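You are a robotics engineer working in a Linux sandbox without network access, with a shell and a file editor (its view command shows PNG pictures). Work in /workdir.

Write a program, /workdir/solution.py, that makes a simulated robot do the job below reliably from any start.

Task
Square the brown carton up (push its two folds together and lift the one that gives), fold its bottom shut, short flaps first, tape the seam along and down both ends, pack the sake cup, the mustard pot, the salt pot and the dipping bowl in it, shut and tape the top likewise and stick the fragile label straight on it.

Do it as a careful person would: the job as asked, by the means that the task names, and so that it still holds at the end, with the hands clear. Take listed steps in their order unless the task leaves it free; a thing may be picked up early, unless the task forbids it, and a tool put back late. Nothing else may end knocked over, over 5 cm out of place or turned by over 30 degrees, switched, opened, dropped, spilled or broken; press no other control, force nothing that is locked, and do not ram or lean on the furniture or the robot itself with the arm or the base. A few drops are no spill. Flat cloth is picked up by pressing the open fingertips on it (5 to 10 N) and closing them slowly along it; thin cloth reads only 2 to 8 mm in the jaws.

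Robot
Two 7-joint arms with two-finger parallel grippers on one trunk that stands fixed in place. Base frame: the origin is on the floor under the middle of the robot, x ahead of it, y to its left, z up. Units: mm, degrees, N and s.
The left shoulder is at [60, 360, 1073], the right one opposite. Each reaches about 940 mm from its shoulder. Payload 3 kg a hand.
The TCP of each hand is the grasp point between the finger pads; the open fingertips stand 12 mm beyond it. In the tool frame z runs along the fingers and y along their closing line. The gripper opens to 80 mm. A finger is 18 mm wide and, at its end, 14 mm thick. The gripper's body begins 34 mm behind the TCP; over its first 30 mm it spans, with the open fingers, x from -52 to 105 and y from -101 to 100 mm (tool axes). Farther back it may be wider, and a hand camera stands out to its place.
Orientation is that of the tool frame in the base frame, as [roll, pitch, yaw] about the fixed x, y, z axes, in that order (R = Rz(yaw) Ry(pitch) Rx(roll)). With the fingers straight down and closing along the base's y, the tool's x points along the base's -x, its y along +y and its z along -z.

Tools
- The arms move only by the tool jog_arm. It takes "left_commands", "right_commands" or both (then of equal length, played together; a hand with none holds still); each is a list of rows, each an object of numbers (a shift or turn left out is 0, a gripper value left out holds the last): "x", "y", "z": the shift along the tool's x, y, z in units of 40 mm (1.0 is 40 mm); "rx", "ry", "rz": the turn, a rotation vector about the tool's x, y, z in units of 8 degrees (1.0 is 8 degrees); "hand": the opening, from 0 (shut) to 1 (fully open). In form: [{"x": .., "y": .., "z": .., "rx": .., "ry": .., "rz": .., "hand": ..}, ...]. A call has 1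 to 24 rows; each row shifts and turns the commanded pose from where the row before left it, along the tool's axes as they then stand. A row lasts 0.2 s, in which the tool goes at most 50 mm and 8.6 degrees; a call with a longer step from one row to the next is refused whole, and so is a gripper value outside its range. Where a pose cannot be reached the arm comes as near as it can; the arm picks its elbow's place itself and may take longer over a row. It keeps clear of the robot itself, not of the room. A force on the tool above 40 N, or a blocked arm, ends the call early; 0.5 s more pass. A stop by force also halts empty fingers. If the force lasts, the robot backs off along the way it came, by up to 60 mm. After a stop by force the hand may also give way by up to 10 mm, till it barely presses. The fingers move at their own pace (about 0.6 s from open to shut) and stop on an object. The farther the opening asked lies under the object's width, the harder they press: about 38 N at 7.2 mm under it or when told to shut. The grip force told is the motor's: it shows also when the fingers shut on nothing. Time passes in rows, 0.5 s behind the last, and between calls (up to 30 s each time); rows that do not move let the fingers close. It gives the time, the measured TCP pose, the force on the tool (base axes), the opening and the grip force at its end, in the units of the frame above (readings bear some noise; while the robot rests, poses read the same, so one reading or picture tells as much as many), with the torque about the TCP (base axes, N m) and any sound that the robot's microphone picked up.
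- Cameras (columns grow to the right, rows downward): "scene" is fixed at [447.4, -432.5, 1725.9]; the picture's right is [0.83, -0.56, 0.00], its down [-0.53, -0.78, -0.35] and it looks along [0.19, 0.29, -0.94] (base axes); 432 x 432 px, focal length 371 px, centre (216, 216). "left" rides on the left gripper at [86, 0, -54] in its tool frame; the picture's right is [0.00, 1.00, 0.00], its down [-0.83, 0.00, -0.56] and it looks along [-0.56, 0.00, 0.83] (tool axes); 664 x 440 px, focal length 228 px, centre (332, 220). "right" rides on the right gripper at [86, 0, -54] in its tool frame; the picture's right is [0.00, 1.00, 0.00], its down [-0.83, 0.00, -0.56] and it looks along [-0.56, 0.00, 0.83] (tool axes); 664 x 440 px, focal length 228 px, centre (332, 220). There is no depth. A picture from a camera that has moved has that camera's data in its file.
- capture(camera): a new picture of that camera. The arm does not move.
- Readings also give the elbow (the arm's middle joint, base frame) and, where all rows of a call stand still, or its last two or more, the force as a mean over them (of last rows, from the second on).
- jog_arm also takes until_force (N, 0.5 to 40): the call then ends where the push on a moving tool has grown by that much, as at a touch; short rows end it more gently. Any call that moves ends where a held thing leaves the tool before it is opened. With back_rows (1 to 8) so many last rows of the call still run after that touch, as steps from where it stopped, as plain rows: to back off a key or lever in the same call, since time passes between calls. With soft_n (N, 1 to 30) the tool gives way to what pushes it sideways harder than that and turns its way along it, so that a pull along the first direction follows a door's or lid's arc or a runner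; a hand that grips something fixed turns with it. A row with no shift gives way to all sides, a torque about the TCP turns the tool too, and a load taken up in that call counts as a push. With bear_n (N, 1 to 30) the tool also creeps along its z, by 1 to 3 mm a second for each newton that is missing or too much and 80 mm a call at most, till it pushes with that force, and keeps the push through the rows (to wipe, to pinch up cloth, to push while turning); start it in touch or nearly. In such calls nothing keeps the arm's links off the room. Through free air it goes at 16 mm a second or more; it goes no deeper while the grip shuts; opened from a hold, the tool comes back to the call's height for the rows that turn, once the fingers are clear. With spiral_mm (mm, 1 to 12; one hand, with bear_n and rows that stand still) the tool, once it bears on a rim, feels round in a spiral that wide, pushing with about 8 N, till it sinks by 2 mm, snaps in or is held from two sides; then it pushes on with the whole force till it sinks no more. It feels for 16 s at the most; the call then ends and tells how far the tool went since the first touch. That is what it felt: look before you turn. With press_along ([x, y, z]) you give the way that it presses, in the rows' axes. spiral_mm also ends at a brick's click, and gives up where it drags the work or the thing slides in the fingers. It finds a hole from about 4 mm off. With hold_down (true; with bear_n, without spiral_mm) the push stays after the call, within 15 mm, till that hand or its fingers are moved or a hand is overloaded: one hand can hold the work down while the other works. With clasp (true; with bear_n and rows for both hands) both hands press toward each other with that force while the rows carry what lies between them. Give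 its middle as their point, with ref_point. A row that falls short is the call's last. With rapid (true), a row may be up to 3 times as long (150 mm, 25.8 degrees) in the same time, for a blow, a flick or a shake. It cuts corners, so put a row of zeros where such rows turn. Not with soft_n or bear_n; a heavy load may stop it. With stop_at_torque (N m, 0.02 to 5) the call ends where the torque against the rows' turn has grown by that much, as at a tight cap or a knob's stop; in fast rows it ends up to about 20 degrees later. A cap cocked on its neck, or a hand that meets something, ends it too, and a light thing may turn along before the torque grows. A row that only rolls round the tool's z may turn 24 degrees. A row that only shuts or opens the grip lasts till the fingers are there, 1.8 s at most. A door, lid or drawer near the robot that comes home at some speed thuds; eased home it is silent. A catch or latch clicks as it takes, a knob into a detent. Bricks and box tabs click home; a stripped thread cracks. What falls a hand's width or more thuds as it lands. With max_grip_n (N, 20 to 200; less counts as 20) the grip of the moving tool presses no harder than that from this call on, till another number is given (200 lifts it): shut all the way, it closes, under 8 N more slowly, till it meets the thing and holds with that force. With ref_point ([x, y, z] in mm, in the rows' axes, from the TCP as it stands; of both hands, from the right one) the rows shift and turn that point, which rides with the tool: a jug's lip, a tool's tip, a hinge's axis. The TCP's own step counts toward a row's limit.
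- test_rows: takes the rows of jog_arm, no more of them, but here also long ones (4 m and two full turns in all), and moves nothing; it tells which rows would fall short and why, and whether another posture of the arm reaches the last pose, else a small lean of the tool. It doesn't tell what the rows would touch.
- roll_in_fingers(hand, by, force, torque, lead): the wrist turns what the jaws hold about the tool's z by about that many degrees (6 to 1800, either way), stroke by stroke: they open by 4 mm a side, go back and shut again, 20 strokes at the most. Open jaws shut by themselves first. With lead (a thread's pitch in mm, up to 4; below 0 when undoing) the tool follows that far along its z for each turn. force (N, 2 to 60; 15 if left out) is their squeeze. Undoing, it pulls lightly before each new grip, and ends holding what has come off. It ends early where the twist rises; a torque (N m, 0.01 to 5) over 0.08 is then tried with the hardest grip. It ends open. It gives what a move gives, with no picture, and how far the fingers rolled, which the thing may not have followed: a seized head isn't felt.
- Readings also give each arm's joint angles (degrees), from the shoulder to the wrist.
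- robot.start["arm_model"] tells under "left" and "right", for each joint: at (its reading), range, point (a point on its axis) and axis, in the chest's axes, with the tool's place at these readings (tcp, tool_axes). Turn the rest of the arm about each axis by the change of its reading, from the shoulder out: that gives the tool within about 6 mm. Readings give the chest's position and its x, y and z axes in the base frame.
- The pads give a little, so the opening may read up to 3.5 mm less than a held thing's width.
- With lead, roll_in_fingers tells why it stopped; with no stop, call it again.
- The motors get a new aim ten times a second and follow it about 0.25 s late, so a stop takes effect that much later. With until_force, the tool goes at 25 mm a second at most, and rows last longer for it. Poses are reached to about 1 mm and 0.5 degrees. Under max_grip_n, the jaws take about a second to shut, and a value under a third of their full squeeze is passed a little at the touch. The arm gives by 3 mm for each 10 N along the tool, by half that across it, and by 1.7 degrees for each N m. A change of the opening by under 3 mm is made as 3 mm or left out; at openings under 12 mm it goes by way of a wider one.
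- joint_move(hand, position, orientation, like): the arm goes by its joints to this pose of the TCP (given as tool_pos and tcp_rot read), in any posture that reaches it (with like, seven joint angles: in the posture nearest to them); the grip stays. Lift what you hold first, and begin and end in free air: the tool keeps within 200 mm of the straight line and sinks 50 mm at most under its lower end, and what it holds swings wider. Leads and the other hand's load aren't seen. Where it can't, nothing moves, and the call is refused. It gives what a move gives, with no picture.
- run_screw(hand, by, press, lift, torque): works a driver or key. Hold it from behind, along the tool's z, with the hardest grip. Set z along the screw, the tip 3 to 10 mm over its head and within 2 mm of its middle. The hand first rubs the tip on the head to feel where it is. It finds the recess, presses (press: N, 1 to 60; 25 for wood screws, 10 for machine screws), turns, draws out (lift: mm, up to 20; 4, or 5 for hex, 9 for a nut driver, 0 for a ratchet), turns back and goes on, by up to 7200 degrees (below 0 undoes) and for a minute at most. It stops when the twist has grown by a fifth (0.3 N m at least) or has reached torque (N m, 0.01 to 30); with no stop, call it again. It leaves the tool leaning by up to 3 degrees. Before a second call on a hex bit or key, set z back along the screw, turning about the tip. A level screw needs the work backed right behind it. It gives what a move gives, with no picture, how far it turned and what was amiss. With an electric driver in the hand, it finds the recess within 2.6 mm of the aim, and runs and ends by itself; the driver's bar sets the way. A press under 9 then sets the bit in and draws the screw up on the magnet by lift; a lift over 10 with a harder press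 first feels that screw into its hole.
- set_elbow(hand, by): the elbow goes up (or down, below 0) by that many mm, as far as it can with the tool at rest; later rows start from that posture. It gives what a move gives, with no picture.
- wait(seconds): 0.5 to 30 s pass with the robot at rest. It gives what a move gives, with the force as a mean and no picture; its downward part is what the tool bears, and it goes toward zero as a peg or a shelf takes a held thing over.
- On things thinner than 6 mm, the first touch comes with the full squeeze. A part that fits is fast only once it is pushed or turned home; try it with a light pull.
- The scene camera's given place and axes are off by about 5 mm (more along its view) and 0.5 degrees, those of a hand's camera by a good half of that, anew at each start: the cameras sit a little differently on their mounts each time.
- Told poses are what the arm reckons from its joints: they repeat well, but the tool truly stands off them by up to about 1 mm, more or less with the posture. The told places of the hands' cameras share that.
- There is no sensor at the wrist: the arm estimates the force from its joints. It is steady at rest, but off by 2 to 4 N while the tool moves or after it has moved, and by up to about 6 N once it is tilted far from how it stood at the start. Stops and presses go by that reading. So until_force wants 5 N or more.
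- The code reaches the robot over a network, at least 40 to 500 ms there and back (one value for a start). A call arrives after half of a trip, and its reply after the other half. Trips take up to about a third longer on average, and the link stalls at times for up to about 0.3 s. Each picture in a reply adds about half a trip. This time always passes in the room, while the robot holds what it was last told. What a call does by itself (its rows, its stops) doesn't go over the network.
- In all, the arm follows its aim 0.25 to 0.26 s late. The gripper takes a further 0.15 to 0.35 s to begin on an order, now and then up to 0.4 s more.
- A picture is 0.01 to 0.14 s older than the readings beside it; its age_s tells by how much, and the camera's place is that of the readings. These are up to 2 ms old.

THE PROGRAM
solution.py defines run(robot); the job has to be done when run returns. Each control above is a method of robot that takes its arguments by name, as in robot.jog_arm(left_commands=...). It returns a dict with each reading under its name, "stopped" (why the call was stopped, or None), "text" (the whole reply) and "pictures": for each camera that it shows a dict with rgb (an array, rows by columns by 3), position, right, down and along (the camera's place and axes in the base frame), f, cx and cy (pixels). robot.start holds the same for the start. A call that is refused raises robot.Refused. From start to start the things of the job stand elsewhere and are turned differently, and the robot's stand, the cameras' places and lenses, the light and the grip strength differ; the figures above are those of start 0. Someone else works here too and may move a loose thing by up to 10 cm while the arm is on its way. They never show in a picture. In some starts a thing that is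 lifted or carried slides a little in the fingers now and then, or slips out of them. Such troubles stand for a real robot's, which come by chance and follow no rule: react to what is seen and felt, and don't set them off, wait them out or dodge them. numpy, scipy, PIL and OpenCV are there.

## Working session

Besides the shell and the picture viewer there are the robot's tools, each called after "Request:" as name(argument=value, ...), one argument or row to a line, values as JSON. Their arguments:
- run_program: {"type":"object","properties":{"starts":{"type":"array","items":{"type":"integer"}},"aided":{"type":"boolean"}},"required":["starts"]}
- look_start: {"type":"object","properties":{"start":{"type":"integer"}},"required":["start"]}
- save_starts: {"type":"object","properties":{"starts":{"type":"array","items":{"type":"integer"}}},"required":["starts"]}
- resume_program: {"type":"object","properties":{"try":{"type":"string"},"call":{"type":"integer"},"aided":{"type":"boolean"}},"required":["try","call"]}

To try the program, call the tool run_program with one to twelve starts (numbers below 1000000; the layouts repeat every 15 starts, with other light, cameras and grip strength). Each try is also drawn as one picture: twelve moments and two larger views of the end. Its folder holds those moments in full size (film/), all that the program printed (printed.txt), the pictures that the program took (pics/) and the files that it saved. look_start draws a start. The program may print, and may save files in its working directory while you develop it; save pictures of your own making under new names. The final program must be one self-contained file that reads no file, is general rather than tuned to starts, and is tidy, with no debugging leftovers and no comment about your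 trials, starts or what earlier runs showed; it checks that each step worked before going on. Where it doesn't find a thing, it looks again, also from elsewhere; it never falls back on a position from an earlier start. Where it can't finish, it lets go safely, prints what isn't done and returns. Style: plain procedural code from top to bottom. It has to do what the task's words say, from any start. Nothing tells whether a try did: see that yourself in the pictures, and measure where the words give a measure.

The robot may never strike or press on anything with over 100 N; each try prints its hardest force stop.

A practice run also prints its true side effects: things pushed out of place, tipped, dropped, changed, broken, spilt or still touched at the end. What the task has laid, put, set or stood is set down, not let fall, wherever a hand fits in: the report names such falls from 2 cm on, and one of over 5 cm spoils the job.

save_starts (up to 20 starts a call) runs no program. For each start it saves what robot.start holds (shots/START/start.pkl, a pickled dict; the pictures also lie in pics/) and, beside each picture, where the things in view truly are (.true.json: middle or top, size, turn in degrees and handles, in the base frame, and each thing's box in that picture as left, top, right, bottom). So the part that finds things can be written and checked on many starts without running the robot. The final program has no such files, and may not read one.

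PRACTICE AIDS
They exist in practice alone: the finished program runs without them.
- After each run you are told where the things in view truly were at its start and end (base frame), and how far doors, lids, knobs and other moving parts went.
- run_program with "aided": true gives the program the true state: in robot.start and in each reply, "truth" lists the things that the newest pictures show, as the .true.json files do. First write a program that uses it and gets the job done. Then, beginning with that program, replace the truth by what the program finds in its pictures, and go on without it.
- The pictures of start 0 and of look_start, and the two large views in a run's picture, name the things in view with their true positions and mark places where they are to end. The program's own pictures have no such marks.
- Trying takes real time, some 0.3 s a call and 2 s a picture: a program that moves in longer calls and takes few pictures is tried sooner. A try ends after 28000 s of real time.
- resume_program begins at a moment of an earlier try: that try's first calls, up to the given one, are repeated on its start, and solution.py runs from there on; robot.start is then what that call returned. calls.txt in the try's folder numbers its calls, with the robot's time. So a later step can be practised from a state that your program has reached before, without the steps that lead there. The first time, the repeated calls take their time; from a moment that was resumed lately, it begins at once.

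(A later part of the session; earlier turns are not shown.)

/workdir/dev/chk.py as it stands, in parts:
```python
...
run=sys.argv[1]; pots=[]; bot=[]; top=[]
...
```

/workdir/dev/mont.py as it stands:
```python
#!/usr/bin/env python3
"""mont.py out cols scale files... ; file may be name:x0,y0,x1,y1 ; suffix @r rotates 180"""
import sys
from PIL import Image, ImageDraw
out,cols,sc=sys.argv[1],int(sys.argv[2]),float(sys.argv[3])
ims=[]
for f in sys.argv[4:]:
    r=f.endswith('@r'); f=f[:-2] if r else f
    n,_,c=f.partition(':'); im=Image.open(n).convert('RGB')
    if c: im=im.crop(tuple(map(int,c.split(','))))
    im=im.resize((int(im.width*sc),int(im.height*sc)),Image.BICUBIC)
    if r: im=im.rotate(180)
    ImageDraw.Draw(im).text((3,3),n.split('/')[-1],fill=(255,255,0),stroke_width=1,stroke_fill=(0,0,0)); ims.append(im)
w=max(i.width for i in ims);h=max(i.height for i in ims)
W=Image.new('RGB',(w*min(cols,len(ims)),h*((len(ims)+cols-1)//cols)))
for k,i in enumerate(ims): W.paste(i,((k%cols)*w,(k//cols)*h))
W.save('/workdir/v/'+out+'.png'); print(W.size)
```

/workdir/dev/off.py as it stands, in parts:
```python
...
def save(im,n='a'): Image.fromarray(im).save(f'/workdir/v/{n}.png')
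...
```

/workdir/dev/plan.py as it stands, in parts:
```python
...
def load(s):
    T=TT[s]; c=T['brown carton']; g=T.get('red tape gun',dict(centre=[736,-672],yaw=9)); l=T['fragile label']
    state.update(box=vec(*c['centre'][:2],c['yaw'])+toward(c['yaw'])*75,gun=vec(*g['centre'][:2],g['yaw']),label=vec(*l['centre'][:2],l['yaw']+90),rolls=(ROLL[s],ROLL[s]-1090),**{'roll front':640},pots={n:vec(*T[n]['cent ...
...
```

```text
truly, at the start (base frame, mm): brown carton middle [712.0, -159.0, 742.0], turned -99.0 degrees; sake cup middle [798.0, 165.0, 760.0], turned 172.0 degrees; brown carton inside top [668.0, -152.0, 818.0], turned -99.0 degrees; mustard pot middle [887.0, -34.0, 761.0], turned -3.0 degrees; salt pot middle [788.0, 3.0, 759.0], turned 97.0 degrees; dipping bowl middle [788.0, 239.0, 757.0], turned 85.0 degrees; fragile label middle [897.0, 153.0, 815.0], turned -107.0 degrees; brown carton back bottom flap middle [600.0, -293.0, 751.0], turned to 0.0 degrees (shut 90.0, open 0.0); brown carton back wall middle [687.0, -307.0, 751.0], turned to 178.0 degrees (shut 90.0, open 0.0); brown carton right bottom flap middle [599.0, -323.0, 744.0], turned to -0.0 degrees (shut 90.0, open 0.0); brown carton front bottom flap middle [624.0, -145.0, 742.0], turned to 0.0 degrees (shut 90.0, open 0.0); brown carton left bottom flap middle [633.0, -116.0, 748.0], turned to 0.0 degrees (shut 90.0, open 0.0); brown carton left wall middle [716.0, -130.0, 748.0], turned to 2.0 degrees (shut 90.0, open 0.0); brown carton back top flap middle [775.0, -322.0, 751.0], turned to 0.0 degrees (shut 90.0, open 0.0); brown carton front top flap middle [799.0, -174.0, 742.0], turned to 0.0 degrees (shut 90.0, open 0.0); brown carton left top flap middle [800.0, -143.0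, 748.0], turned to 0.0 degrees (shut 90.0, open 0.0)
truly, at the end (base frame, mm): brown carton middle [651.0, -249.0, 792.0], turned 159.0 degrees; fragile label middle [686.0, -140.0, 845.0], turned -111.0 degrees; red tape gun middle [794.0, -495.0, 769.0], turned -2.0 degrees; brown carton right top flap middle [611.0, -150.0, 839.0], turned to 89.9 degrees (shut 90.0, open 0.0); brown carton back top flap middle [686.0, -139.0, 843.0], turned to 90.2 degrees (shut 90.0, open 0.0); brown carton right wall middle [575.0, -138.0, 792.0], turned to 87.6 degrees (shut 90.0, open 0.0); brown carton front top flap middle [664.0, -213.0, 843.0], turned to 90.1 degrees (shut 90.0, open 0.0); brown carton back wall middle [699.0, -103.0, 792.0], turned to 92.4 degrees (shut 90.0, open 0.0); brown carton left top flap middle [739.0, -201.0, 839.0], turned to 89.9 degrees (shut 90.0, open 0.0); brown carton left wall middle [775.0, -213.0, 792.0], turned to 87.6 degrees (shut 90.0, open 0.0)
truly, parts that move: brown carton back bottom flap turns from 90 (shut) to 0 (open) degrees: 0 at the start, -2.1 to 90.3 on the way, 90 at the end; brown carton back wall turns from 90 (shut) to 0 (open) degrees: 178 at the start, 45.4 to 178 on the way, 92.4 at the end; brown carton right bottom flap turns from 90 (shut) to 0 (open) degrees: -0 at the start, -0 to 147 on the way, 89.7 at the end; brown carton front bottom flap turns from 90 (shut) to 0 (open) degrees: 0 at the start, -0.1 to 90.3 on the way, 90 at the end; brown carton left bottom flap turns from 90 (shut) to 0 (open) degrees: 0 at the start, 0 to 145.7 on the way, 89.7 at the end; brown carton left wall turns from 90 (shut) to 0 (open) degrees: 2 at the start, 2 to 134.6 on the way, 87.6 at the end; brown carton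 back top flap turns from 90 (shut) to 0 (open) degrees: 0 at the start, -88.3 to 90.3 on the way, 90.2 at the end; brown carton front top flap turns from 90 (shut) to 0 (open) degrees: 0 at the start, -89.4 to 90.5 on the way, 90.1 at the end
The carton is packed, taped and labelled.

start 187: the program ran to its end; ended at 1181 s after 440 calls; force stops 0; side effects: none; picture: runs/119_start187/film.png
truly, at the start (base frame, mm): brown carton middle [704.0, -294.0, 742.0], turned -67.0 degrees; sake cup middle [678.0, -4.0, 760.0], turned 106.0 degrees; brown carton inside top [663.0, -311.0, 818.0], turned -67.0 degrees; mustard pot middle [596.0, 170.0, 761.0], turned -150.0 degrees; salt pot middle [910.0, -175.0, 759.0], turned -180.0 degrees; dipping bowl middle [777.0, 128.0, 757.0], turned -15.0 degrees; fragile label middle [865.0, 55.0, 815.0], turned -95.0 degrees; brown carton left bottom flap middle [614.0, -299.0, 748.0], turned to 0.0 degrees (shut 90.0, open 0.0); brown carton front bottom flap middle [622.0, -329.0, 742.0], turned to 0.0 degrees (shut 90.0, open 0.0); brown carton back bottom flap middle [680.0, -467.0, 751.0], turned to 0.0 degrees (shut 90.0, open 0.0); brown carton left wall middle [692.0, -267.0, 748.0], turned to 2.0 degrees (shut 90.0, open 0.0); brown carton back wall middle [762.0, -433.0, 751.0], turned to 178.0 degrees (shut 90.0, open 0.0); brown carton left top flap middle [771.0, -234.0, 748.0], turned to 0.0 degrees (shut 90.0, open 0.0)
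truly, at the end (base frame, mm): brown carton middle [651.0, -250.0, 792.0], turned 160.0 degrees; fragile label middle [687.0, -143.0, 845.0], turned -111.0 degrees; red tape gun middle [736.0, -657.0, 769.0], turned 8.0 degrees; brown carton right top flap middle [610.0, -152.0, 839.0], turned to 89.9 degrees (shut 90.0, open 0.0); brown carton back top flap middle [684.0, -139.0, 843.0], turned to 90.2 degrees (shut 90.0, open 0.0); brown carton right wall middle [574.0, -140.0, 792.0], turned to 87.6 degrees (shut 90.0, open 0.0); brown carton front top flap middle [664.0, -214.0, 843.0], turned to 90.2 degrees (shut 90.0, open 0.0); brown carton back wall middle [697.0, -103.0, 792.0], turned to 92.4 degrees (shut 90.0, open 0.0); brown carton left top flap middle [738.0, -201.0, 839.0], turned to 89.9 degrees (shut 90.0, open 0.0); brown carton left wall middle [775.0, -212.0, 792.0], turned to 87.6 degrees (shut 90.0, open 0.0); label feeder middle [891.0, 53.0, 777.0], turned -95.0 degrees
truly, parts that move: brown carton left bottom flap turns from 90 (shut) to 0 (open) degrees: 0 at the start, 0 to 145.3 on the way, 89.7 at the end; brown carton front bottom flap turns from 90 (shut) to 0 (open) degrees: 0 at the start, -0.2 to 90.3 on the way, 90 at the end; brown carton back bottom flap turns from 90 (shut) to 0 (open) degrees: 0 at the start, -2.2 to 90.3 on the way, 90 at the end; brown carton left wall turns from 90 (shut) to 0 (open) degrees: 2 at the start, 2 to 134.5 on the way, 87.6 at the end; brown carton back wall turns from 90 (shut) to 0 (open) degrees: 178 at the start, 45.5 to 178 on the way, 92.4 at the end; brown carton left top flap turns from 90 (shut) to 0 (open) degrees: 0 at the start, -60.2 to 127.9 on the way, 89.9 at the end; brown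 carton front top flap turns from 90 (shut) to 0 (open) degrees: 0 at the start, -88.8 to 90.5 on the way, 90.2 at the end; brown carton back top flap turns from 90 (shut) to 0 (open) degrees: 0 at the start, -87 to 90.3 on the way, 90.2 at the end
The carton is packed, taped and labelled.

start 188: the program ran to its end; ended at 1201 s after 456 calls; force stops 0; side effects: none; picture: runs/119_start188/film.png
truly, at the start (base frame, mm): brown carton middle [757.0, -215.0, 742.0], turned -77.0 degrees; sake cup middle [710.0, -36.0, 760.0], turned -23.0 degrees; brown carton inside top [714.0, -225.0, 818.0], turned -77.0 degrees; mustard pot middle [730.0, 153.0, 761.0], turned 20.0 degrees; salt pot middle [636.0, 178.0, 759.0], turned -172.0 degrees; dipping bowl middle [596.0, 74.0, 757.0], turned -175.0 degrees; fragile label middle [909.0, 89.0, 815.0], turned -81.0 degrees; label feeder middle [935.0, 93.0, 777.0], turned -81.0 degrees; brown carton front bottom flap middle [670.0, -235.0, 742.0], turned to 0.0 degrees (shut 90.0, open 0.0); brown carton left bottom flap middle [668.0, -204.0, 748.0], turned to 0.0 degrees (shut 90.0, open 0.0); brown carton back bottom flap middle [703.0, -381.0, 751.0], turned to 0.0 degrees (shut 90.0, open 0.0); brown carton left wall middle [751.0, -186.0, 748.0], turned to 2.0 degrees (shut 90.0, open 0.0); brown carton left top flap middle [833.0, -167.0, 748.0], turned to 0.0 degrees (shut 90.0, open 0.0)
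truly, at the end (base frame, mm): brown carton middle [652.0, -247.0, 792.0], turned 160.0 degrees; fragile label middle [679.0, -137.0, 845.0], turned -110.0 degrees; red tape gun middle [782.0, -589.0, 769.0], turned 35.0 degrees; brown carton right top flap middle [612.0, -149.0, 839.0], turned to 89.9 degrees (shut 90.0, open 0.0); brown carton back top flap middle [686.0, -137.0, 843.0], turned to 90.2 degrees (shut 90.0, open 0.0); brown carton right wall middle [575.0, -137.0, 792.0], turned to 87.6 degrees (shut 90.0, open 0.0); brown carton front top flap middle [665.0, -212.0, 843.0], turned to 90.1 degrees (shut 90.0, open 0.0); brown carton back wall middle [699.0, -101.0, 792.0], turned to 92.4 degrees (shut 90.0, open 0.0); brown carton left top flap middle [740.0, -200.0, 839.0], turned to 89.9 degrees (shut 90.0, open 0.0); brown carton left wall middle [776.0, -211.0, 792.0], turned to 87.6 degrees (shut 90.0, open 0.0); brown carton front bottom flap middle [665.0, -212.0, 742.0], turned to 90.0 degrees (shut 90.0, open 0.0)
truly, parts that move: brown carton front bottom flap turns from 90 (shut) to 0 (open) degrees: 0 at the start, -0.3 to 90.3 on the way, 90 at the end; brown carton left bottom flap turns from 90 (shut) to 0 (open) degrees: 0 at the start, 0 to 145.5 on the way, 89.7 at the end; brown carton back bottom flap turns from 90 (shut) to 0 (open) degrees: 0 at the start, -2.1 to 90.3 on the way, 90 at the end; brown carton left wall turns from 90 (shut) to 0 (open) degrees: 2 at the start, 2 to 134.9 on the way, 87.6 at the end; brown carton left top flap turns from 90 (shut) to 0 (open) degrees: 0 at the start, -59.2 to 125.2 on the way, 89.9 at the end; brown carton back wall turns from 90 (shut) to 0 (open) degrees: 178 at the start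, 45.1 to 178 on the way, 92.4 at the end; brown carton back top flap turns from 90 (shut) to 0 (open) degrees: 0 at the start, -88.2 to 90.3 on the way, 90.2 at the end; brown carton front top flap turns from 90 (shut) to 0 (open) degrees: 0 at the start, -88.1 to 90.3 on the way, 90.1 at the end
The carton is packed, taped and labelled.

start 189: the program ran to its end; ended at 1128 s after 436 calls; force stops 0; side effects: none; picture: runs/119_start189/film.png
truly, at the start (base frame, mm): brown carton middle [746.0, -152.0, 742.0], turned -90.0 degrees; sake cup middle [662.0, 43.0, 760.0], turned 145.0 degrees; brown carton inside top [701.0, -152.0, 818.0], turned -90.0 degrees; mustard pot middle [629.0, 248.0, 761.0], turned -92.0 degrees; salt pot middle [759.0, 186.0, 759.0], turned -168.0 degrees; dipping bowl middle [790.0, 51.0, 757.0], turned -19.0 degrees; fragile label middle [888.0, 140.0, 815.0], turned -81.0 degrees; brown carton back bottom flap middle [658.0, -303.0, 751.0], turned to 0.0 degrees (shut 90.0, open 0.0); brown carton back wall middle [747.0, -302.0, 751.0], turned to 178.0 degrees (shut 90.0, open 0.0); brown carton front bottom flap middle [657.0, -153.0, 742.0], turned to 0.0 degrees (shut 90.0, open 0.0); brown carton left bottom flap middle [661.0, -123.0, 748.0], turned to 0.0 degrees (shut 90.0, open 0.0); brown carton left wall middle [746.0, -122.0, 748.0], turned to 2.0 degrees (shut 90.0, open 0.0); brown carton back top flap middle [836.0, -301.0, 751.0], turned to 0.0 degrees (shut 90.0, open 0.0); label feeder middle [914.0, 144.0, 777.0], turned -81.0 degrees; brown carton front top flap middle [835.0, -151.0, 742.0], turned to 0.0 degrees (shut 90.0, open 0.0)
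truly, at the end (base frame, mm): brown carton middle [652.0, -251.0, 792.0], turned 160.0 degrees; fragile label middle [684.0, -143.0, 845.0], turned -111.0 degrees; red tape gun middle [798.0, -554.0, 769.0], turned 31.0 degrees; brown carton right top flap middle [612.0, -152.0, 839.0], turned to 89.9 degrees (shut 90.0, open 0.0); brown carton back top flap middle [686.0, -140.0, 843.0], turned to 90.2 degrees (shut 90.0, open 0.0); brown carton right wall middle [576.0, -140.0, 792.0], turned to 87.6 degrees (shut 90.0, open 0.0); brown carton front top flap middle [665.0, -215.0, 843.0], turned to 90.2 degrees (shut 90.0, open 0.0); brown carton back wall middle [700.0, -105.0, 792.0], turned to 92.4 degrees (shut 90.0, open 0.0); brown carton left top flap middle [740.0, -203.0, 839.0], turned to 89.9 degrees (shut 90.0, open 0.0); brown carton left wall middle [776.0, -215.0, 792.0], turned to 87.6 degrees (shut 90.0, open 0.0); brown carton front bottom flap middle [665.0, -215.0, 742.0], turned to 90.0 degrees (shut 90.0, open 0.0)
truly, parts that move: brown carton back bottom flap turns from 90 (shut) to 0 (open) degrees: 0 at the start, -2.1 to 90.3 on the way, 90 at the end; brown carton back wall turns from 90 (shut) to 0 (open) degrees: 178 at the start, 45.5 to 178 on the way, 92.4 at the end; brown carton front bottom flap turns from 90 (shut) to 0 (open) degrees: 0 at the start, 0 to 90.3 on the way, 90 at the end; brown carton left bottom flap turns from 90 (shut) to 0 (open) degrees: 0 at the start, 0 to 145.8 on the way, 89.7 at the end; brown carton left wall turns from 90 (shut) to 0 (open) degrees: 2 at the start, 2 to 134.5 on the way, 87.6 at the end; brown carton back top flap turns from 90 (shut) to 0 (open) degrees: 0 at the start, -88.1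 to 90.3 on the way, 90.2 at the end; brown carton front top flap turns from 90 (shut) to 0 (open) degrees: 0 at the start, -88.5 to 90.5 on the way, 90.2 at the end; brown carton left top flap turns from 90 (shut) to 0 (open) degrees: 0 at the start, -60 to 126.7 on the way, 89.9 at the end
The carton is packed, taped and labelled.

start 190: the program ran to its end; ended at 1145 s after 445 calls; force stops 0; side effects: none; picture: runs/119_start190/film.png
truly, at the start (base frame, mm): brown carton middle [758.0, -144.0, 742.0], turned -90.0 degrees; sake cup middle [721.0, 102.0, 760.0], turned 0.0 degrees; brown carton inside top [713.0, -144.0, 818.0], turned -90.0 degrees; mustard pot middle [783.0, 21.0, 761.0], turned 158.0 degrees; salt pot middle [767.0, 193.0, 759.0], turned 63.0 degrees; dipping bowl middle [639.0, 199.0, 757.0], turned 67.0 degrees; fragile label middle [898.0, 83.0, 815.0], turned -98.0 degrees; brown carton back bottom flap middle [668.0, -294.0, 751.0], turned to 0.0 degrees (shut 90.0, open 0.0); brown carton back wall middle [756.0, -294.0, 751.0], turned to 178.0 degrees (shut 90.0, open 0.0); brown carton front bottom flap middle [669.0, -144.0, 742.0], turned to 0.0 degrees (shut 90.0, open 0.0); brown carton left bottom flap middle [673.0, -114.0, 748.0], turned to 0.0 degrees (shut 90.0, open 0.0); brown carton back top flap middle [845.0, -295.0, 751.0], turned to 0.0 degrees (shut 90.0, open 0.0); brown carton left wall middle [758.0, -114.0, 748.0], turned to 2.0 degrees (shut 90.0, open 0.0); brown carton front top flap middle [846.0, -145.0, 742.0], turned to 0.0 degrees (shut 90.0, open 0.0); brown carton left top flap middle [843.0, -115.0, 748.0], turned to 0.0 degrees (shut 90.0, open 0.0); red tape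 gun middle [756.0, -630.0, 769.0], turned 33.0 degrees
truly, at the end (base frame, mm): brown carton middle [652.0, -247.0, 792.0], turned 160.0 degrees; fragile label middle [690.0, -140.0, 845.0], turned -111.0 degrees; red tape gun middle [756.0, -603.0, 769.0], turned 34.0 degrees; brown carton right top flap middle [612.0, -149.0, 839.0], turned to 89.9 degrees (shut 90.0, open 0.0); brown carton back top flap middle [686.0, -137.0, 843.0], turned to 90.2 degrees (shut 90.0, open 0.0); brown carton right wall middle [575.0, -138.0, 792.0], turned to 87.7 degrees (shut 90.0, open 0.0); brown carton front top flap middle [665.0, -211.0, 843.0], turned to 90.2 degrees (shut 90.0, open 0.0); brown carton back wall middle [699.0, -101.0, 792.0], turned to 92.3 degrees (shut 90.0, open 0.0); brown carton left top flap middle [740.0, -199.0, 839.0], turned to 89.9 degrees (shut 90.0, open 0.0); brown carton left wall middle [776.0, -210.0, 792.0], turned to 87.7 degrees (shut 90.0, open 0.0)
truly, parts that move: brown carton back bottom flap turns from 90 (shut) to 0 (open) degrees: 0 at the start, -2.1 to 90.3 on the way, 90 at the end; brown carton back wall turns from 90 (shut) to 0 (open) degrees: 178 at the start, 45.5 to 178 on the way, 92.3 at the end; brown carton front bottom flap turns from 90 (shut) to 0 (open) degrees: 0 at the start, 0 to 90.3 on the way, 90 at the end; brown carton left bottom flap turns from 90 (shut) to 0 (open) degrees: 0 at the start, 0 to 143.6 on the way, 89.7 at the end; brown carton back top flap turns from 90 (shut) to 0 (open) degrees: 0 at the start, -88.5 to 90.3 on the way, 90.2 at the end; brown carton left wall turns from 90 (shut) to 0 (open) degrees: 2 at the start, 2 to 134.5 on the way, 87.7 at the end; brown carton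 front top flap turns from 90 (shut) to 0 (open) degrees: 0 at the start, -88.9 to 90.5 on the way, 90.2 at the end; brown carton left top flap turns from 90 (shut) to 0 (open) degrees: 0 at the start, -60.6 to 126.2 on the way, 89.9 at the end
The carton is packed, taped and labelled.

start 191: the program ran to its end; ended at 1202 s after 447 calls; force stops 0; side effects: none; picture: runs/119_start191/film.png
truly, at the start (base frame, mm): brown carton middle [687.0, -265.0, 742.0], turned -99.0 degrees; sake cup middle [650.0, 71.0, 760.0], turned 91.0 degrees; brown carton inside top [643.0, -258.0, 818.0], turned -99.0 degrees; mustard pot middle [824.0, -88.0, 761.0], turned 101.0 degrees; salt pot middle [781.0, -2.0, 759.0], turned -56.0 degrees; dipping bowl middle [711.0, 185.0, 757.0], turned 124.0 degrees; fragile label middle [899.0, 46.0, 815.0], turned -91.0 degrees; brown carton back bottom flap middle [575.0, -399.0, 751.0], turned to 0.0 degrees (shut 90.0, open 0.0); brown carton front bottom flap middle [599.0, -251.0, 742.0], turned to 0.0 degrees (shut 90.0, open 0.0); brown carton left bottom flap middle [608.0, -222.0, 748.0], turned to 0.0 degrees (shut 90.0, open 0.0); brown carton back wall middle [663.0, -413.0, 751.0], turned to 178.0 degrees (shut 90.0, open 0.0); brown carton left wall middle [692.0, -235.0, 748.0], turned to 2.0 degrees (shut 90.0, open 0.0)
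truly, at the end (base frame, mm): brown carton middle [649.0, -247.0, 792.0], turned 160.0 degrees; fragile label middle [684.0, -139.0, 845.0], turned -111.0 degrees; red tape gun middle [752.0, -634.0, 769.0], turned 31.0 degrees; brown carton right top flap middle [609.0, -148.0, 839.0], turned to 89.9 degrees (shut 90.0, open 0.0); brown carton back top flap middle [683.0, -136.0, 843.0], turned to 90.2 degrees (shut 90.0, open 0.0); brown carton right wall middle [573.0, -136.0, 792.0], turned to 87.5 degrees (shut 90.0, open 0.0); brown carton front top flap middle [662.0, -211.0, 843.0], turned to 90.1 degrees (shut 90.0, open 0.0); brown carton back wall middle [697.0, -100.0, 792.0], turned to 92.5 degrees (shut 90.0, open 0.0); brown carton left top flap middle [737.0, -199.0, 839.0], turned to 89.9 degrees (shut 90.0, open 0.0); brown carton left wall middle [773.0, -211.0, 792.0], turned to 87.5 degrees (shut 90.0, open 0.0)
truly, parts that move: brown carton back bottom flap turns from 90 (shut) to 0 (open) degrees: 0 at the start, -2.2 to 90.3 on the way, 90 at the end; brown carton front bottom flap turns from 90 (shut) to 0 (open) degrees: 0 at the start, -0.2 to 90.3 on the way, 90 at the end; brown carton left bottom flap turns from 90 (shut) to 0 (open) degrees: 0 at the start, 0 to 145.3 on the way, 89.7 at the end; brown carton back wall turns from 90 (shut) to 0 (open) degrees: 178 at the start, 45 to 178 on the way, 92.5 at the end; brown carton left wall turns from 90 (shut) to 0 (open) degrees: 2 at the start, 2 to 135 on the way, 87.5 at the end; brown carton back top flap turns from 90 (shut) to 0 (open) degrees: 0 at the start, -88.5 to 90.3 on the way, 90.2 at the end; brown carton front top flap turns from 90 (shut) to 0 (open) degrees: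 0 at the start, -87.9 to 90.5 on the way, 90.1 at the end; brown carton left top flap turns from 90 (shut) to 0 (open) degrees: 0 at the start, -59.7 to 125.2 on the way, 89.9 at the end
The carton is packed, taped and labelled.

start 192: the program ran to its end; ended at 1158 s after 448 calls; force stops 0; side effects: none; picture: runs/119_start192/film.png
truly, at the start (base frame, mm): brown carton middle [736.0, -35.0, 742.0], turned -82.0 degrees; sake cup middle [728.0, 129.0, 760.0], turned 131.0 degrees; brown carton inside top [692.0, -41.0, 818.0], turned -82.0 degrees; mustard pot middle [748.0, 405.0, 761.0], turned -166.0 degrees; salt pot middle [661.0, 399.0, 759.0], turned -73.0 degrees; dipping bowl middle [656.0, 264.0, 757.0], turned 8.0 degrees; fragile label middle [873.0, 322.0, 815.0], turned -120.0 degrees; brown carton back bottom flap middle [668.0, -196.0, 751.0], turned to 0.0 degrees (shut 90.0, open 0.0); brown carton front bottom flap middle [648.0, -47.0, 742.0], turned to 0.0 degrees (shut 90.0, open 0.0); brown carton left bottom flap middle [648.0, -17.0, 748.0], turned to 0.0 degrees (shut 90.0, open 0.0); brown carton back wall middle [756.0, -184.0, 751.0], turned to 178.0 degrees (shut 90.0, open 0.0); brown carton left wall middle [732.0, -5.0, 748.0], turned to 2.0 degrees (shut 90.0, open 0.0); brown carton left top flap middle [816.0, 6.0, 748.0], turned to 0.0 degrees (shut 90.0, open 0.0); brown carton back top flap middle [844.0, -172.0, 751.0], turned to 0.0 degrees (shut 90.0, open 0.0); brown carton front top flap middle [824.0, -23.0, 742.0], turned to 0.0 degrees (shut 90.0, open 0.0)
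truly, at the end (base frame, mm): brown carton middle [654.0, -249.0, 792.0], turned 160.0 degrees; fragile label middle [684.0, -141.0, 845.0], turned -110.0 degrees; red tape gun middle [784.0, -420.0, 769.0], turned -9.0 degrees; brown carton front top flap middle [668.0, -213.0, 843.0], turned to 90.2 degrees (shut 90.0, open 0.0); brown carton left top flap middle [742.0, -201.0, 839.0], turned to 89.9 degrees (shut 90.0, open 0.0); brown carton right top flap middle [614.0, -151.0, 839.0], turned to 89.9 degrees (shut 90.0, open 0.0); brown carton left wall middle [778.0, -213.0, 792.0], turned to 87.5 degrees (shut 90.0, open 0.0); brown carton back top flap middle [688.0, -139.0, 843.0], turned to 90.3 degrees (shut 90.0, open 0.0); brown carton right wall middle [578.0, -139.0, 792.0], turned to 87.5 degrees (shut 90.0, open 0.0); brown carton back wall middle [701.0, -103.0, 792.0], turned to 92.5 degrees (shut 90.0, open 0.0)
truly, parts that move: brown carton back bottom flap turns from 90 (shut) to 0 (open) degrees: 0 at the start, -2.2 to 90.3 on the way, 90 at the end; brown carton front bottom flap turns from 90 (shut) to 0 (open) degrees: 0 at the start, -0.4 to 90.3 on the way, 90 at the end; brown carton left bottom flap turns from 90 (shut) to 0 (open) degrees: 0 at the start, 0 to 145.2 on the way, 89.7 at the end; brown carton back wall turns from 90 (shut) to 0 (open) degrees: 178 at the start, 45.6 to 178 on the way, 92.5 at the end; brown carton left wall turns from 90 (shut) to 0 (open) degrees: 2 at the start, 2 to 134.4 on the way, 87.5 at the end; brown carton left top flap turns from 90 (shut) to 0 (open) degrees: 0 at the start, -58.8 to 125.1 on the way, 89.9 at the end; brown carton back top flap turns from 90 (shut) to 0 (open) degrees: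 0 at the start, -88.8 to 90.3 on the way, 90.3 at the end; brown carton front top flap turns from 90 (shut) to 0 (open) degrees: 0 at the start, -88.8 to 90.5 on the way, 90.2 at the end
The carton is packed, taped and labelled.

start 193: the program ran to its end; ended at 1167 s after 423 calls; force stops 0; side effects: none; picture: runs/119_start193/film.png
truly, at the start (base frame, mm): brown carton middle [731.0, -73.0, 742.0], turned -93.0 degrees; sake cup middle [625.0, 235.0, 760.0], turned 134.0 degrees; brown carton inside top [686.0, -71.0, 818.0], turned -93.0 degrees; mustard pot middle [718.0, 243.0, 761.0], turned -49.0 degrees; salt pot middle [894.0, 91.0, 759.0], turned -24.0 degrees; dipping bowl middle [649.0, 121.0, 757.0], turned 172.0 degrees; fragile label middle [862.0, 282.0, 815.0], turned -81.0 degrees; brown carton back bottom flap middle [634.0, -218.0, 751.0], turned to 0.0 degrees (shut 90.0, open 0.0); brown carton right bottom flap middle [636.0, -248.0, 744.0], turned to -0.0 degrees (shut 90.0, open 0.0); brown carton back wall middle [723.0, -223.0, 751.0], turned to 178.0 degrees (shut 90.0, open 0.0); brown carton front bottom flap middle [642.0, -68.0, 742.0], turned to 0.0 degrees (shut 90.0, open 0.0); brown carton left bottom flap middle [648.0, -39.0, 748.0], turned to 0.0 degrees (shut 90.0, open 0.0); brown carton back top flap middle [811.0, -228.0, 751.0], turned to 0.0 degrees (shut 90.0, open 0.0); brown carton left wall middle [733.0, -43.0, 748.0], turned to 2.0 degrees (shut 90.0, open 0.0); brown carton front top flap middle [820.0, -78.0, 742.0], turned to 0.0 degrees (shut 90.0, open 0.0); brown carton left top flap middle [817.0, -48.0, 748.0], turned to 0.0 degrees (shut 90.0, open 0.0)
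truly, at the end (base frame, mm): brown carton middle [652.0, -246.0, 792.0], turned 160.0 degrees; fragile label middle [682.0, -136.0, 845.0], turned -111.0 degrees; red tape gun middle [822.0, -466.0, 769.0], turned 1.0 degrees; brown carton right top flap middle [612.0, -148.0, 839.0], turned to 89.9 degrees (shut 90.0, open 0.0); brown carton back top flap middle [686.0, -136.0, 843.0], turned to 90.3 degrees (shut 90.0, open 0.0); brown carton left top flap middle [740.0, -198.0, 839.0], turned to 89.9 degrees (shut 90.0, open 0.0); brown carton front top flap middle [665.0, -210.0, 843.0], turned to 90.1 degrees (shut 90.0, open 0.0); brown carton right wall middle [575.0, -136.0, 792.0], turned to 87.5 degrees (shut 90.0, open 0.0); brown carton left wall middle [776.0, -210.0, 792.0], turned to 87.5 degrees (shut 90.0, open 0.0); brown carton back wall middle [699.0, -100.0, 792.0], turned to 92.5 degrees (shut 90.0, open 0.0); scrap crock middle [1170.0, -450.0, 824.0], turned -90.0 degrees
truly, parts that move: brown carton back bottom flap turns from 90 (shut) to 0 (open) degrees: 0 at the start, -2.1 to 90.3 on the way, 90 at the end; brown carton right bottom flap turns from 90 (shut) to 0 (open) degrees: -0 at the start, -0 to 144.9 on the way, 89.7 at the end; brown carton back wall turns from 90 (shut) to 0 (open) degrees: 178 at the start, 45.4 to 178 on the way, 92.5 at the end; brown carton front bottom flap turns from 90 (shut) to 0 (open) degrees: 0 at the start, -0.1 to 90.3 on the way, 90 at the end; brown carton left bottom flap turns from 90 (shut) to 0 (open) degrees: 0 at the start, 0 to 145.8 on the way, 89.7 at the end; brown carton back top flap turns from 90 (shut) to 0 (open) degrees: 0 at the start, -88 to 90.3 on the way, 90.3 at the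 end; brown carton left wall turns from 90 (shut) to 0 (open) degrees: 2 at the start, 2 to 134.6 on the way, 87.5 at the end; brown carton front top flap turns from 90 (shut) to 0 (open) degrees: 0 at the start, -88.6 to 90.3 on the way, 90.1 at the end
The carton is packed, taped and labelled.

start 194: the program ran to its end; ended at 1176 s after 468 calls; force stops 0; side effects: none; picture: runs/119_start194/film.png
truly, at the start (base frame, mm): brown carton middle [762.0, -235.0, 742.0], turned -84.0 degrees; sake cup middle [676.0, -17.0, 760.0], turned 65.0 degrees; brown carton inside top [718.0, -240.0, 818.0], turned -84.0 degrees; mustard pot middle [789.0, -9.0, 761.0], turned 163.0 degrees; salt pot middle [754.0, 163.0, 759.0], turned -166.0 degrees; dipping bowl middle [722.0, 70.0, 757.0], turned 177.0 degrees; fragile label middle [892.0, 91.0, 815.0], turned -109.0 degrees; brown carton front bottom flap middle [674.0, -245.0, 742.0], turned to 0.0 degrees (shut 90.0, open 0.0); brown carton left bottom flap middle [674.0, -215.0, 748.0], turned to 0.0 degrees (shut 90.0, open 0.0); brown carton back bottom flap middle [691.0, -394.0, 751.0], turned to 0.0 degrees (shut 90.0, open 0.0); brown carton left wall middle [759.0, -205.0, 748.0], turned to 2.0 degrees (shut 90.0, open 0.0); brown carton back wall middle [779.0, -384.0, 751.0], turned to 178.0 degrees (shut 90.0, open 0.0); label feeder middle [916.0, 83.0, 777.0], turned -109.0 degrees; brown carton left top flap middle [843.0, -196.0, 748.0], turned to 0.0 degrees (shut 90.0, open 0.0); brown carton front top flap middle [850.0, -225.0, 742.0], turned to 0.0 degrees (shut 90.0, open 0.0); brown carton back top flap middle [867.0, -374.0, 751.0], turned to 0.0 degrees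 (shut 90.0, open 0.0)
truly, at the end (base frame, mm): brown carton middle [652.0, -251.0, 792.0], turned 160.0 degrees; fragile label middle [679.0, -138.0, 845.0], turned -110.0 degrees; red tape gun middle [904.0, -602.0, 769.0], turned -16.0 degrees; brown carton right top flap middle [611.0, -153.0, 839.0], turned to 89.9 degrees (shut 90.0, open 0.0); brown carton back top flap middle [686.0, -140.0, 843.0], turned to 90.2 degrees (shut 90.0, open 0.0); brown carton right wall middle [575.0, -141.0, 792.0], turned to 87.5 degrees (shut 90.0, open 0.0); brown carton front top flap middle [665.0, -215.0, 843.0], turned to 90.2 degrees (shut 90.0, open 0.0); brown carton back wall middle [699.0, -104.0, 792.0], turned to 92.5 degrees (shut 90.0, open 0.0); brown carton left top flap middle [740.0, -202.0, 839.0], turned to 89.9 degrees (shut 90.0, open 0.0); brown carton left wall middle [776.0, -214.0, 792.0], turned to 87.5 degrees (shut 90.0, open 0.0); brown carton front bottom flap middle [665.0, -215.0, 742.0], turned to 90.0 degrees (shut 90.0, open 0.0); carton leaflet middle [1057.0, -265.0, 873.0], turned -90.0 degrees
truly, parts that move: brown carton front bottom flap turns from 90 (shut) to 0 (open) degrees: 0 at the start, -0.2 to 90.3 on the way, 90 at the end; brown carton left bottom flap turns from 90 (shut) to 0 (open) degrees: 0 at the start, 0 to 144.6 on the way, 89.7 at the end; brown carton back bottom flap turns from 90 (shut) to 0 (open) degrees: 0 at the start, -2.1 to 90.3 on the way, 90 at the end; brown carton left wall turns from 90 (shut) to 0 (open) degrees: 2 at the start, 2 to 134.4 on the way, 87.5 at the end; brown carton back wall turns from 90 (shut) to 0 (open) degrees: 178 at the start, 45.6 to 178 on the way, 92.5 at the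 end; brown carton left top flap turns from 90 (shut) to 0 (open) degrees: 0 at the start, -59.5 to 126.6 on the way, 89.9 at the end; brown carton front top flap turns from 90 (shut) to 0 (open) degrees: 0 at the start, -88.7 to 90.5 on the way, 90.2 at the end; brown carton back top flap turns from 90 (shut) to 0 (open) degrees: 0 at the start, -89.5 to 90.3 on the way, 90.2 at the end
The carton is packed, taped and labelled.
```

```bash
cd /workdir && cmp solution.py runs/119_start194/solution.py && echo same; cd dev && sed -i 's/np.linalg.norm(x\[:2\]-(700,-470))<8/np.linalg.norm(x[:2]-(800,-420))<8/' chk.py && python3 chk.py 119 | tail -n +2 | cut -c1-90; python3 - <<'EOF'
import glob,json,numpy as np,subprocess
from PIL import Image
for r in sorted(glob.glob('/workdir/runs/119_start*')):
    n=0
    for p in sorted(glob.glob(r+'/pics/*_right.json')):
        d=json.load(open(p)); x=np.array(d['position']); a=np.array(d['along'])
        n+= abs(x[2]-1040)<5 and x[1]<-340 and a[2]<-0.88 and abs(a[1])<0.02 and a[0]>0.35
    print(r[-3:],'gun looks',n,end='; ')
fs=[sorted(glob.glob(r+'/pics/*_left.png'))[-1]+':200,110,460,300' for r in sorted(glob.glob('/workdir/runs/119_start*'))]
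subprocess.run(['python3','mont.py','c','6','0.845']+fs)
a,c=Image.open('/workdir/v/a.png'),Image.open('/workdir/v/c.png'); w=Image.new('RGB',(a.width,a.height+c.height)); w.paste(a,(0,0)); w.paste(c,(0,a.height)); w.save('/workdir/v/a.png')
EOF
```

```text
same
(1288, 1074)
{'position': [639.0, -260.5, 1038.9], 'right': [0.8658, 0.5005, -0.0024], 'down': [0.4566,
183 6 ['167_l', '171_r', '425_l', '428_r']
184 6 ['184_l', '187_r', '468_l', '471_r']
185 6 ['188_l', '191_r', '443_l', '446_r']
186 6 ['214_l', '218_r', '468_l', '472_r']
187 6 ['218_l', '222_r', '450_l', '453_r']
188 6 ['192_l', '195_r', '468_l', '471_r']
189 6 ['185_l', '188_r', '445_l', '448_r']
190 6 ['201_l', '205_r', '452_l', '455_r']
191 6 ['201_l', '205_r', '452_l', '455_r']
192 6 ['196_l', '199_r', '453_l', '457_r']
193 6 ['174_l', '177_r', '431_l', '434_r']
194 7 ['210_l', '213_r', '476_l', '480_r']
184 gun searches [] pot searches ['240']
188 gun searches [] pot searches ['275', '295']
189 gun searches ['434'] pot searches []
192 gun searches [] pot searches ['049']
194 gun searches [] pot searches ['353']
(1314, 320)
183 gun looks 4; 184 gun looks 3; 185 gun looks 3; 186 gun looks 3; 187 gun looks 4; 188 gun looks 3; 189 gun looks 3; 190 gun looks 4; 191 gun looks 5; 192 gun looks 3; 193 gun looks 4; 194 gun looks 4; 
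```

View /workdir/v/a.png

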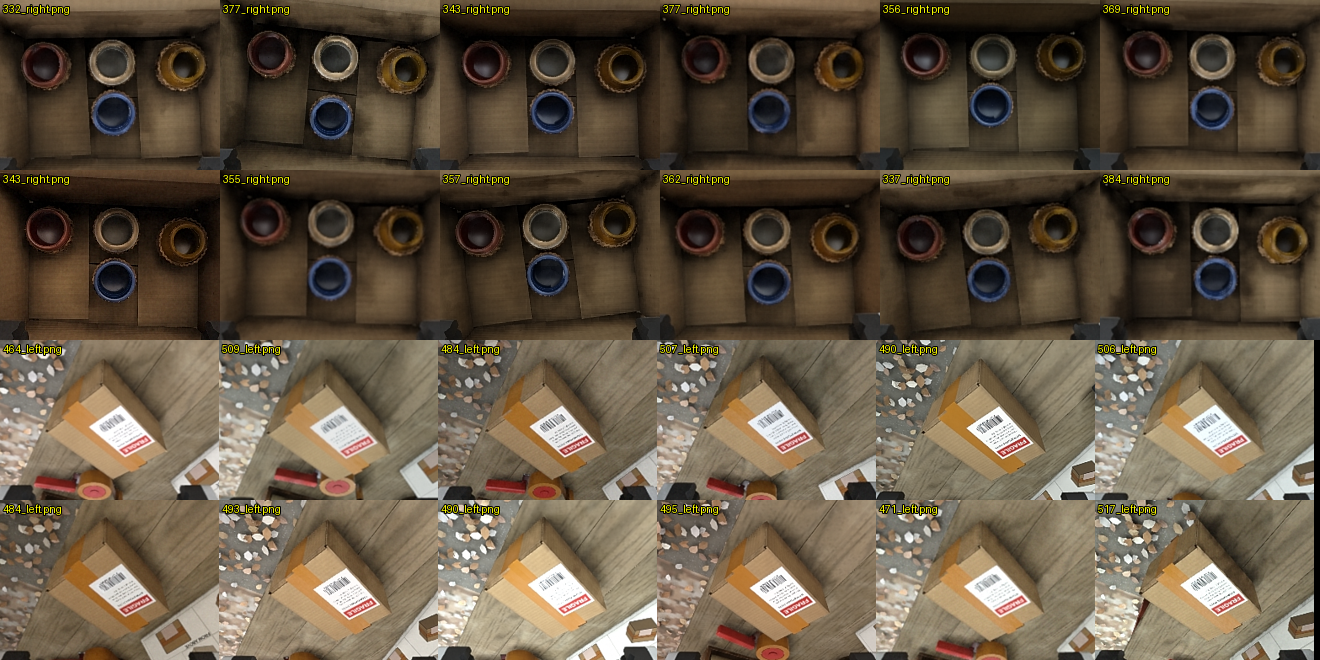

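View /workdir/v/b.png

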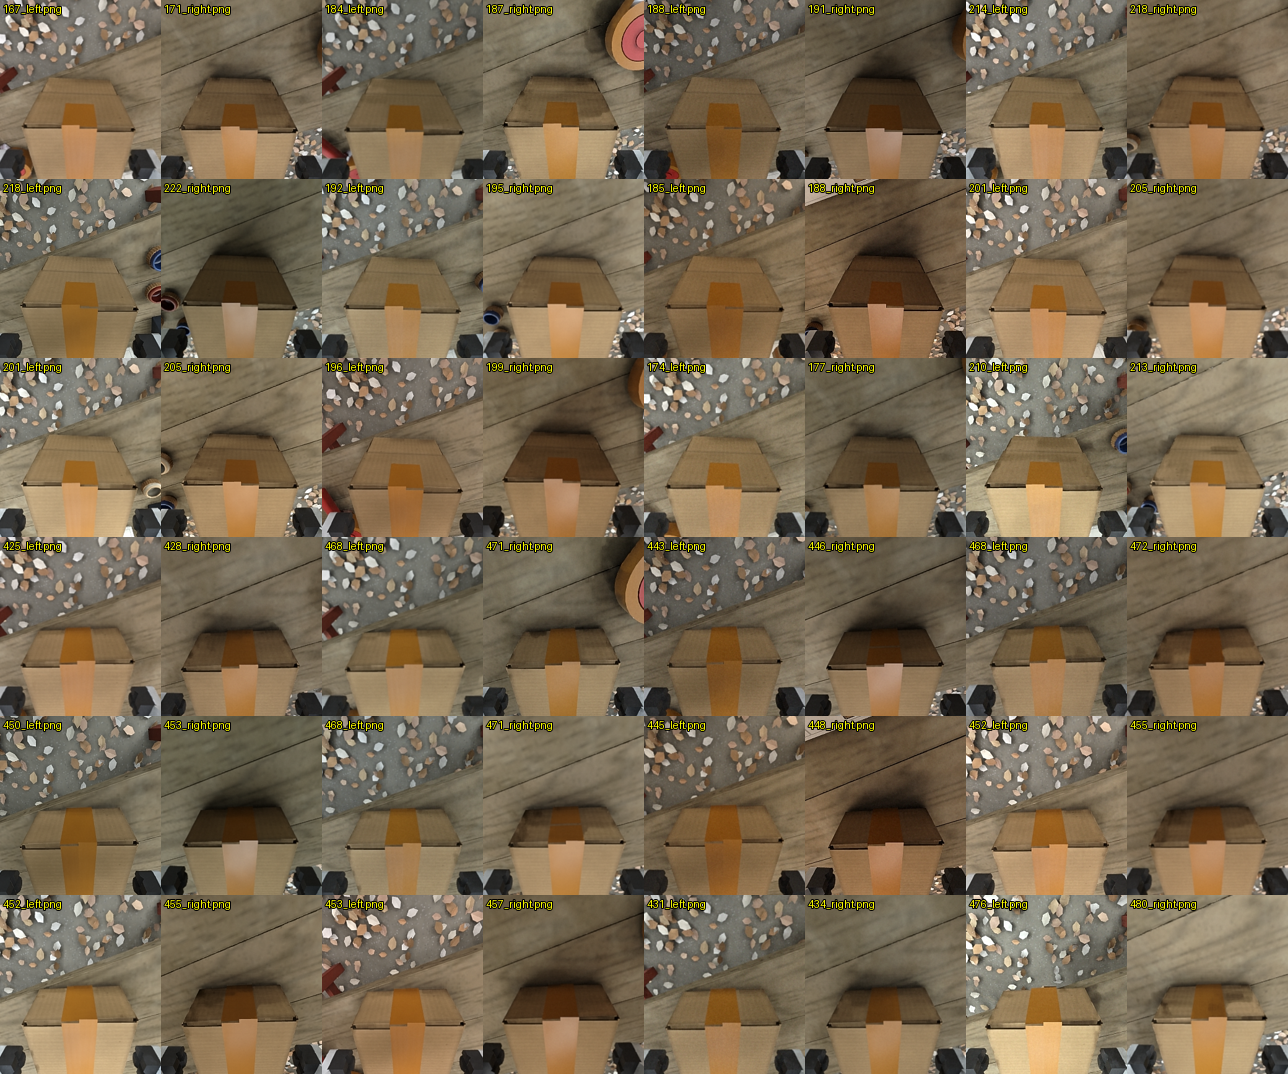

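```bash
cd /workdir && cat src/[a-y]_*.py | cmp - solution.py && echo same_as_build; wc -l solution.py; python3 -m py_compile solution.py && echo compiles; grep -nE "open\(|truth|pickle|imwrite|\.save\(" solution.py | head; grep -n "print(" solution.py; ls -lt --time-style=full-iso | head -12
```

```text
same_as_build
1789 solution.py
compiles
1787:            print(f"Stopped by {problem!r}. Not done:", ", ".join(left.__name__.replace("_", " ") for left in STEPS[index:]))
1789:    print("The carton is packed, taped and labelled.")
total 184
drwxr-xr-x   2 agent agent  4096 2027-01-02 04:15:29.358533090 +0000 __pycache__
drwxr-xr-x   2 agent agent  4096 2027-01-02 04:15:11.992298577 +0000 v
drwxr-xr-x   2 agent agent  4096 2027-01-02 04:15:08.724298476 +0000 dev
drwxr-xr-x 331 agent agent 12288 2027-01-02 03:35:56.924225761 +0000 runs
-rw-r--r--   1 agent agent 86899 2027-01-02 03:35:09.647908175 +0000 solution.py
drwxr-xr-x   2 agent agent  4096 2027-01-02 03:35:00.809826661 +0000 src_118
drwxr-xr-x   2 agent agent  4096 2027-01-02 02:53:29.341758365 +0000 src_115
drwxr-xr-x   2 agent agent  4096 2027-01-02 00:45:47.719029057 +0000 src_113
drwxr-xr-x   2 agent agent  4096 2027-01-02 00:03:54.881000694 +0000 src
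drwxr-xr-x   2 agent agent  4096 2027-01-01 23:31:44.929029143 +0000 src_108
drwxr-xr-x   2 agent agent  4096 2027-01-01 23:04:13.321005913 +0000 src_105
```

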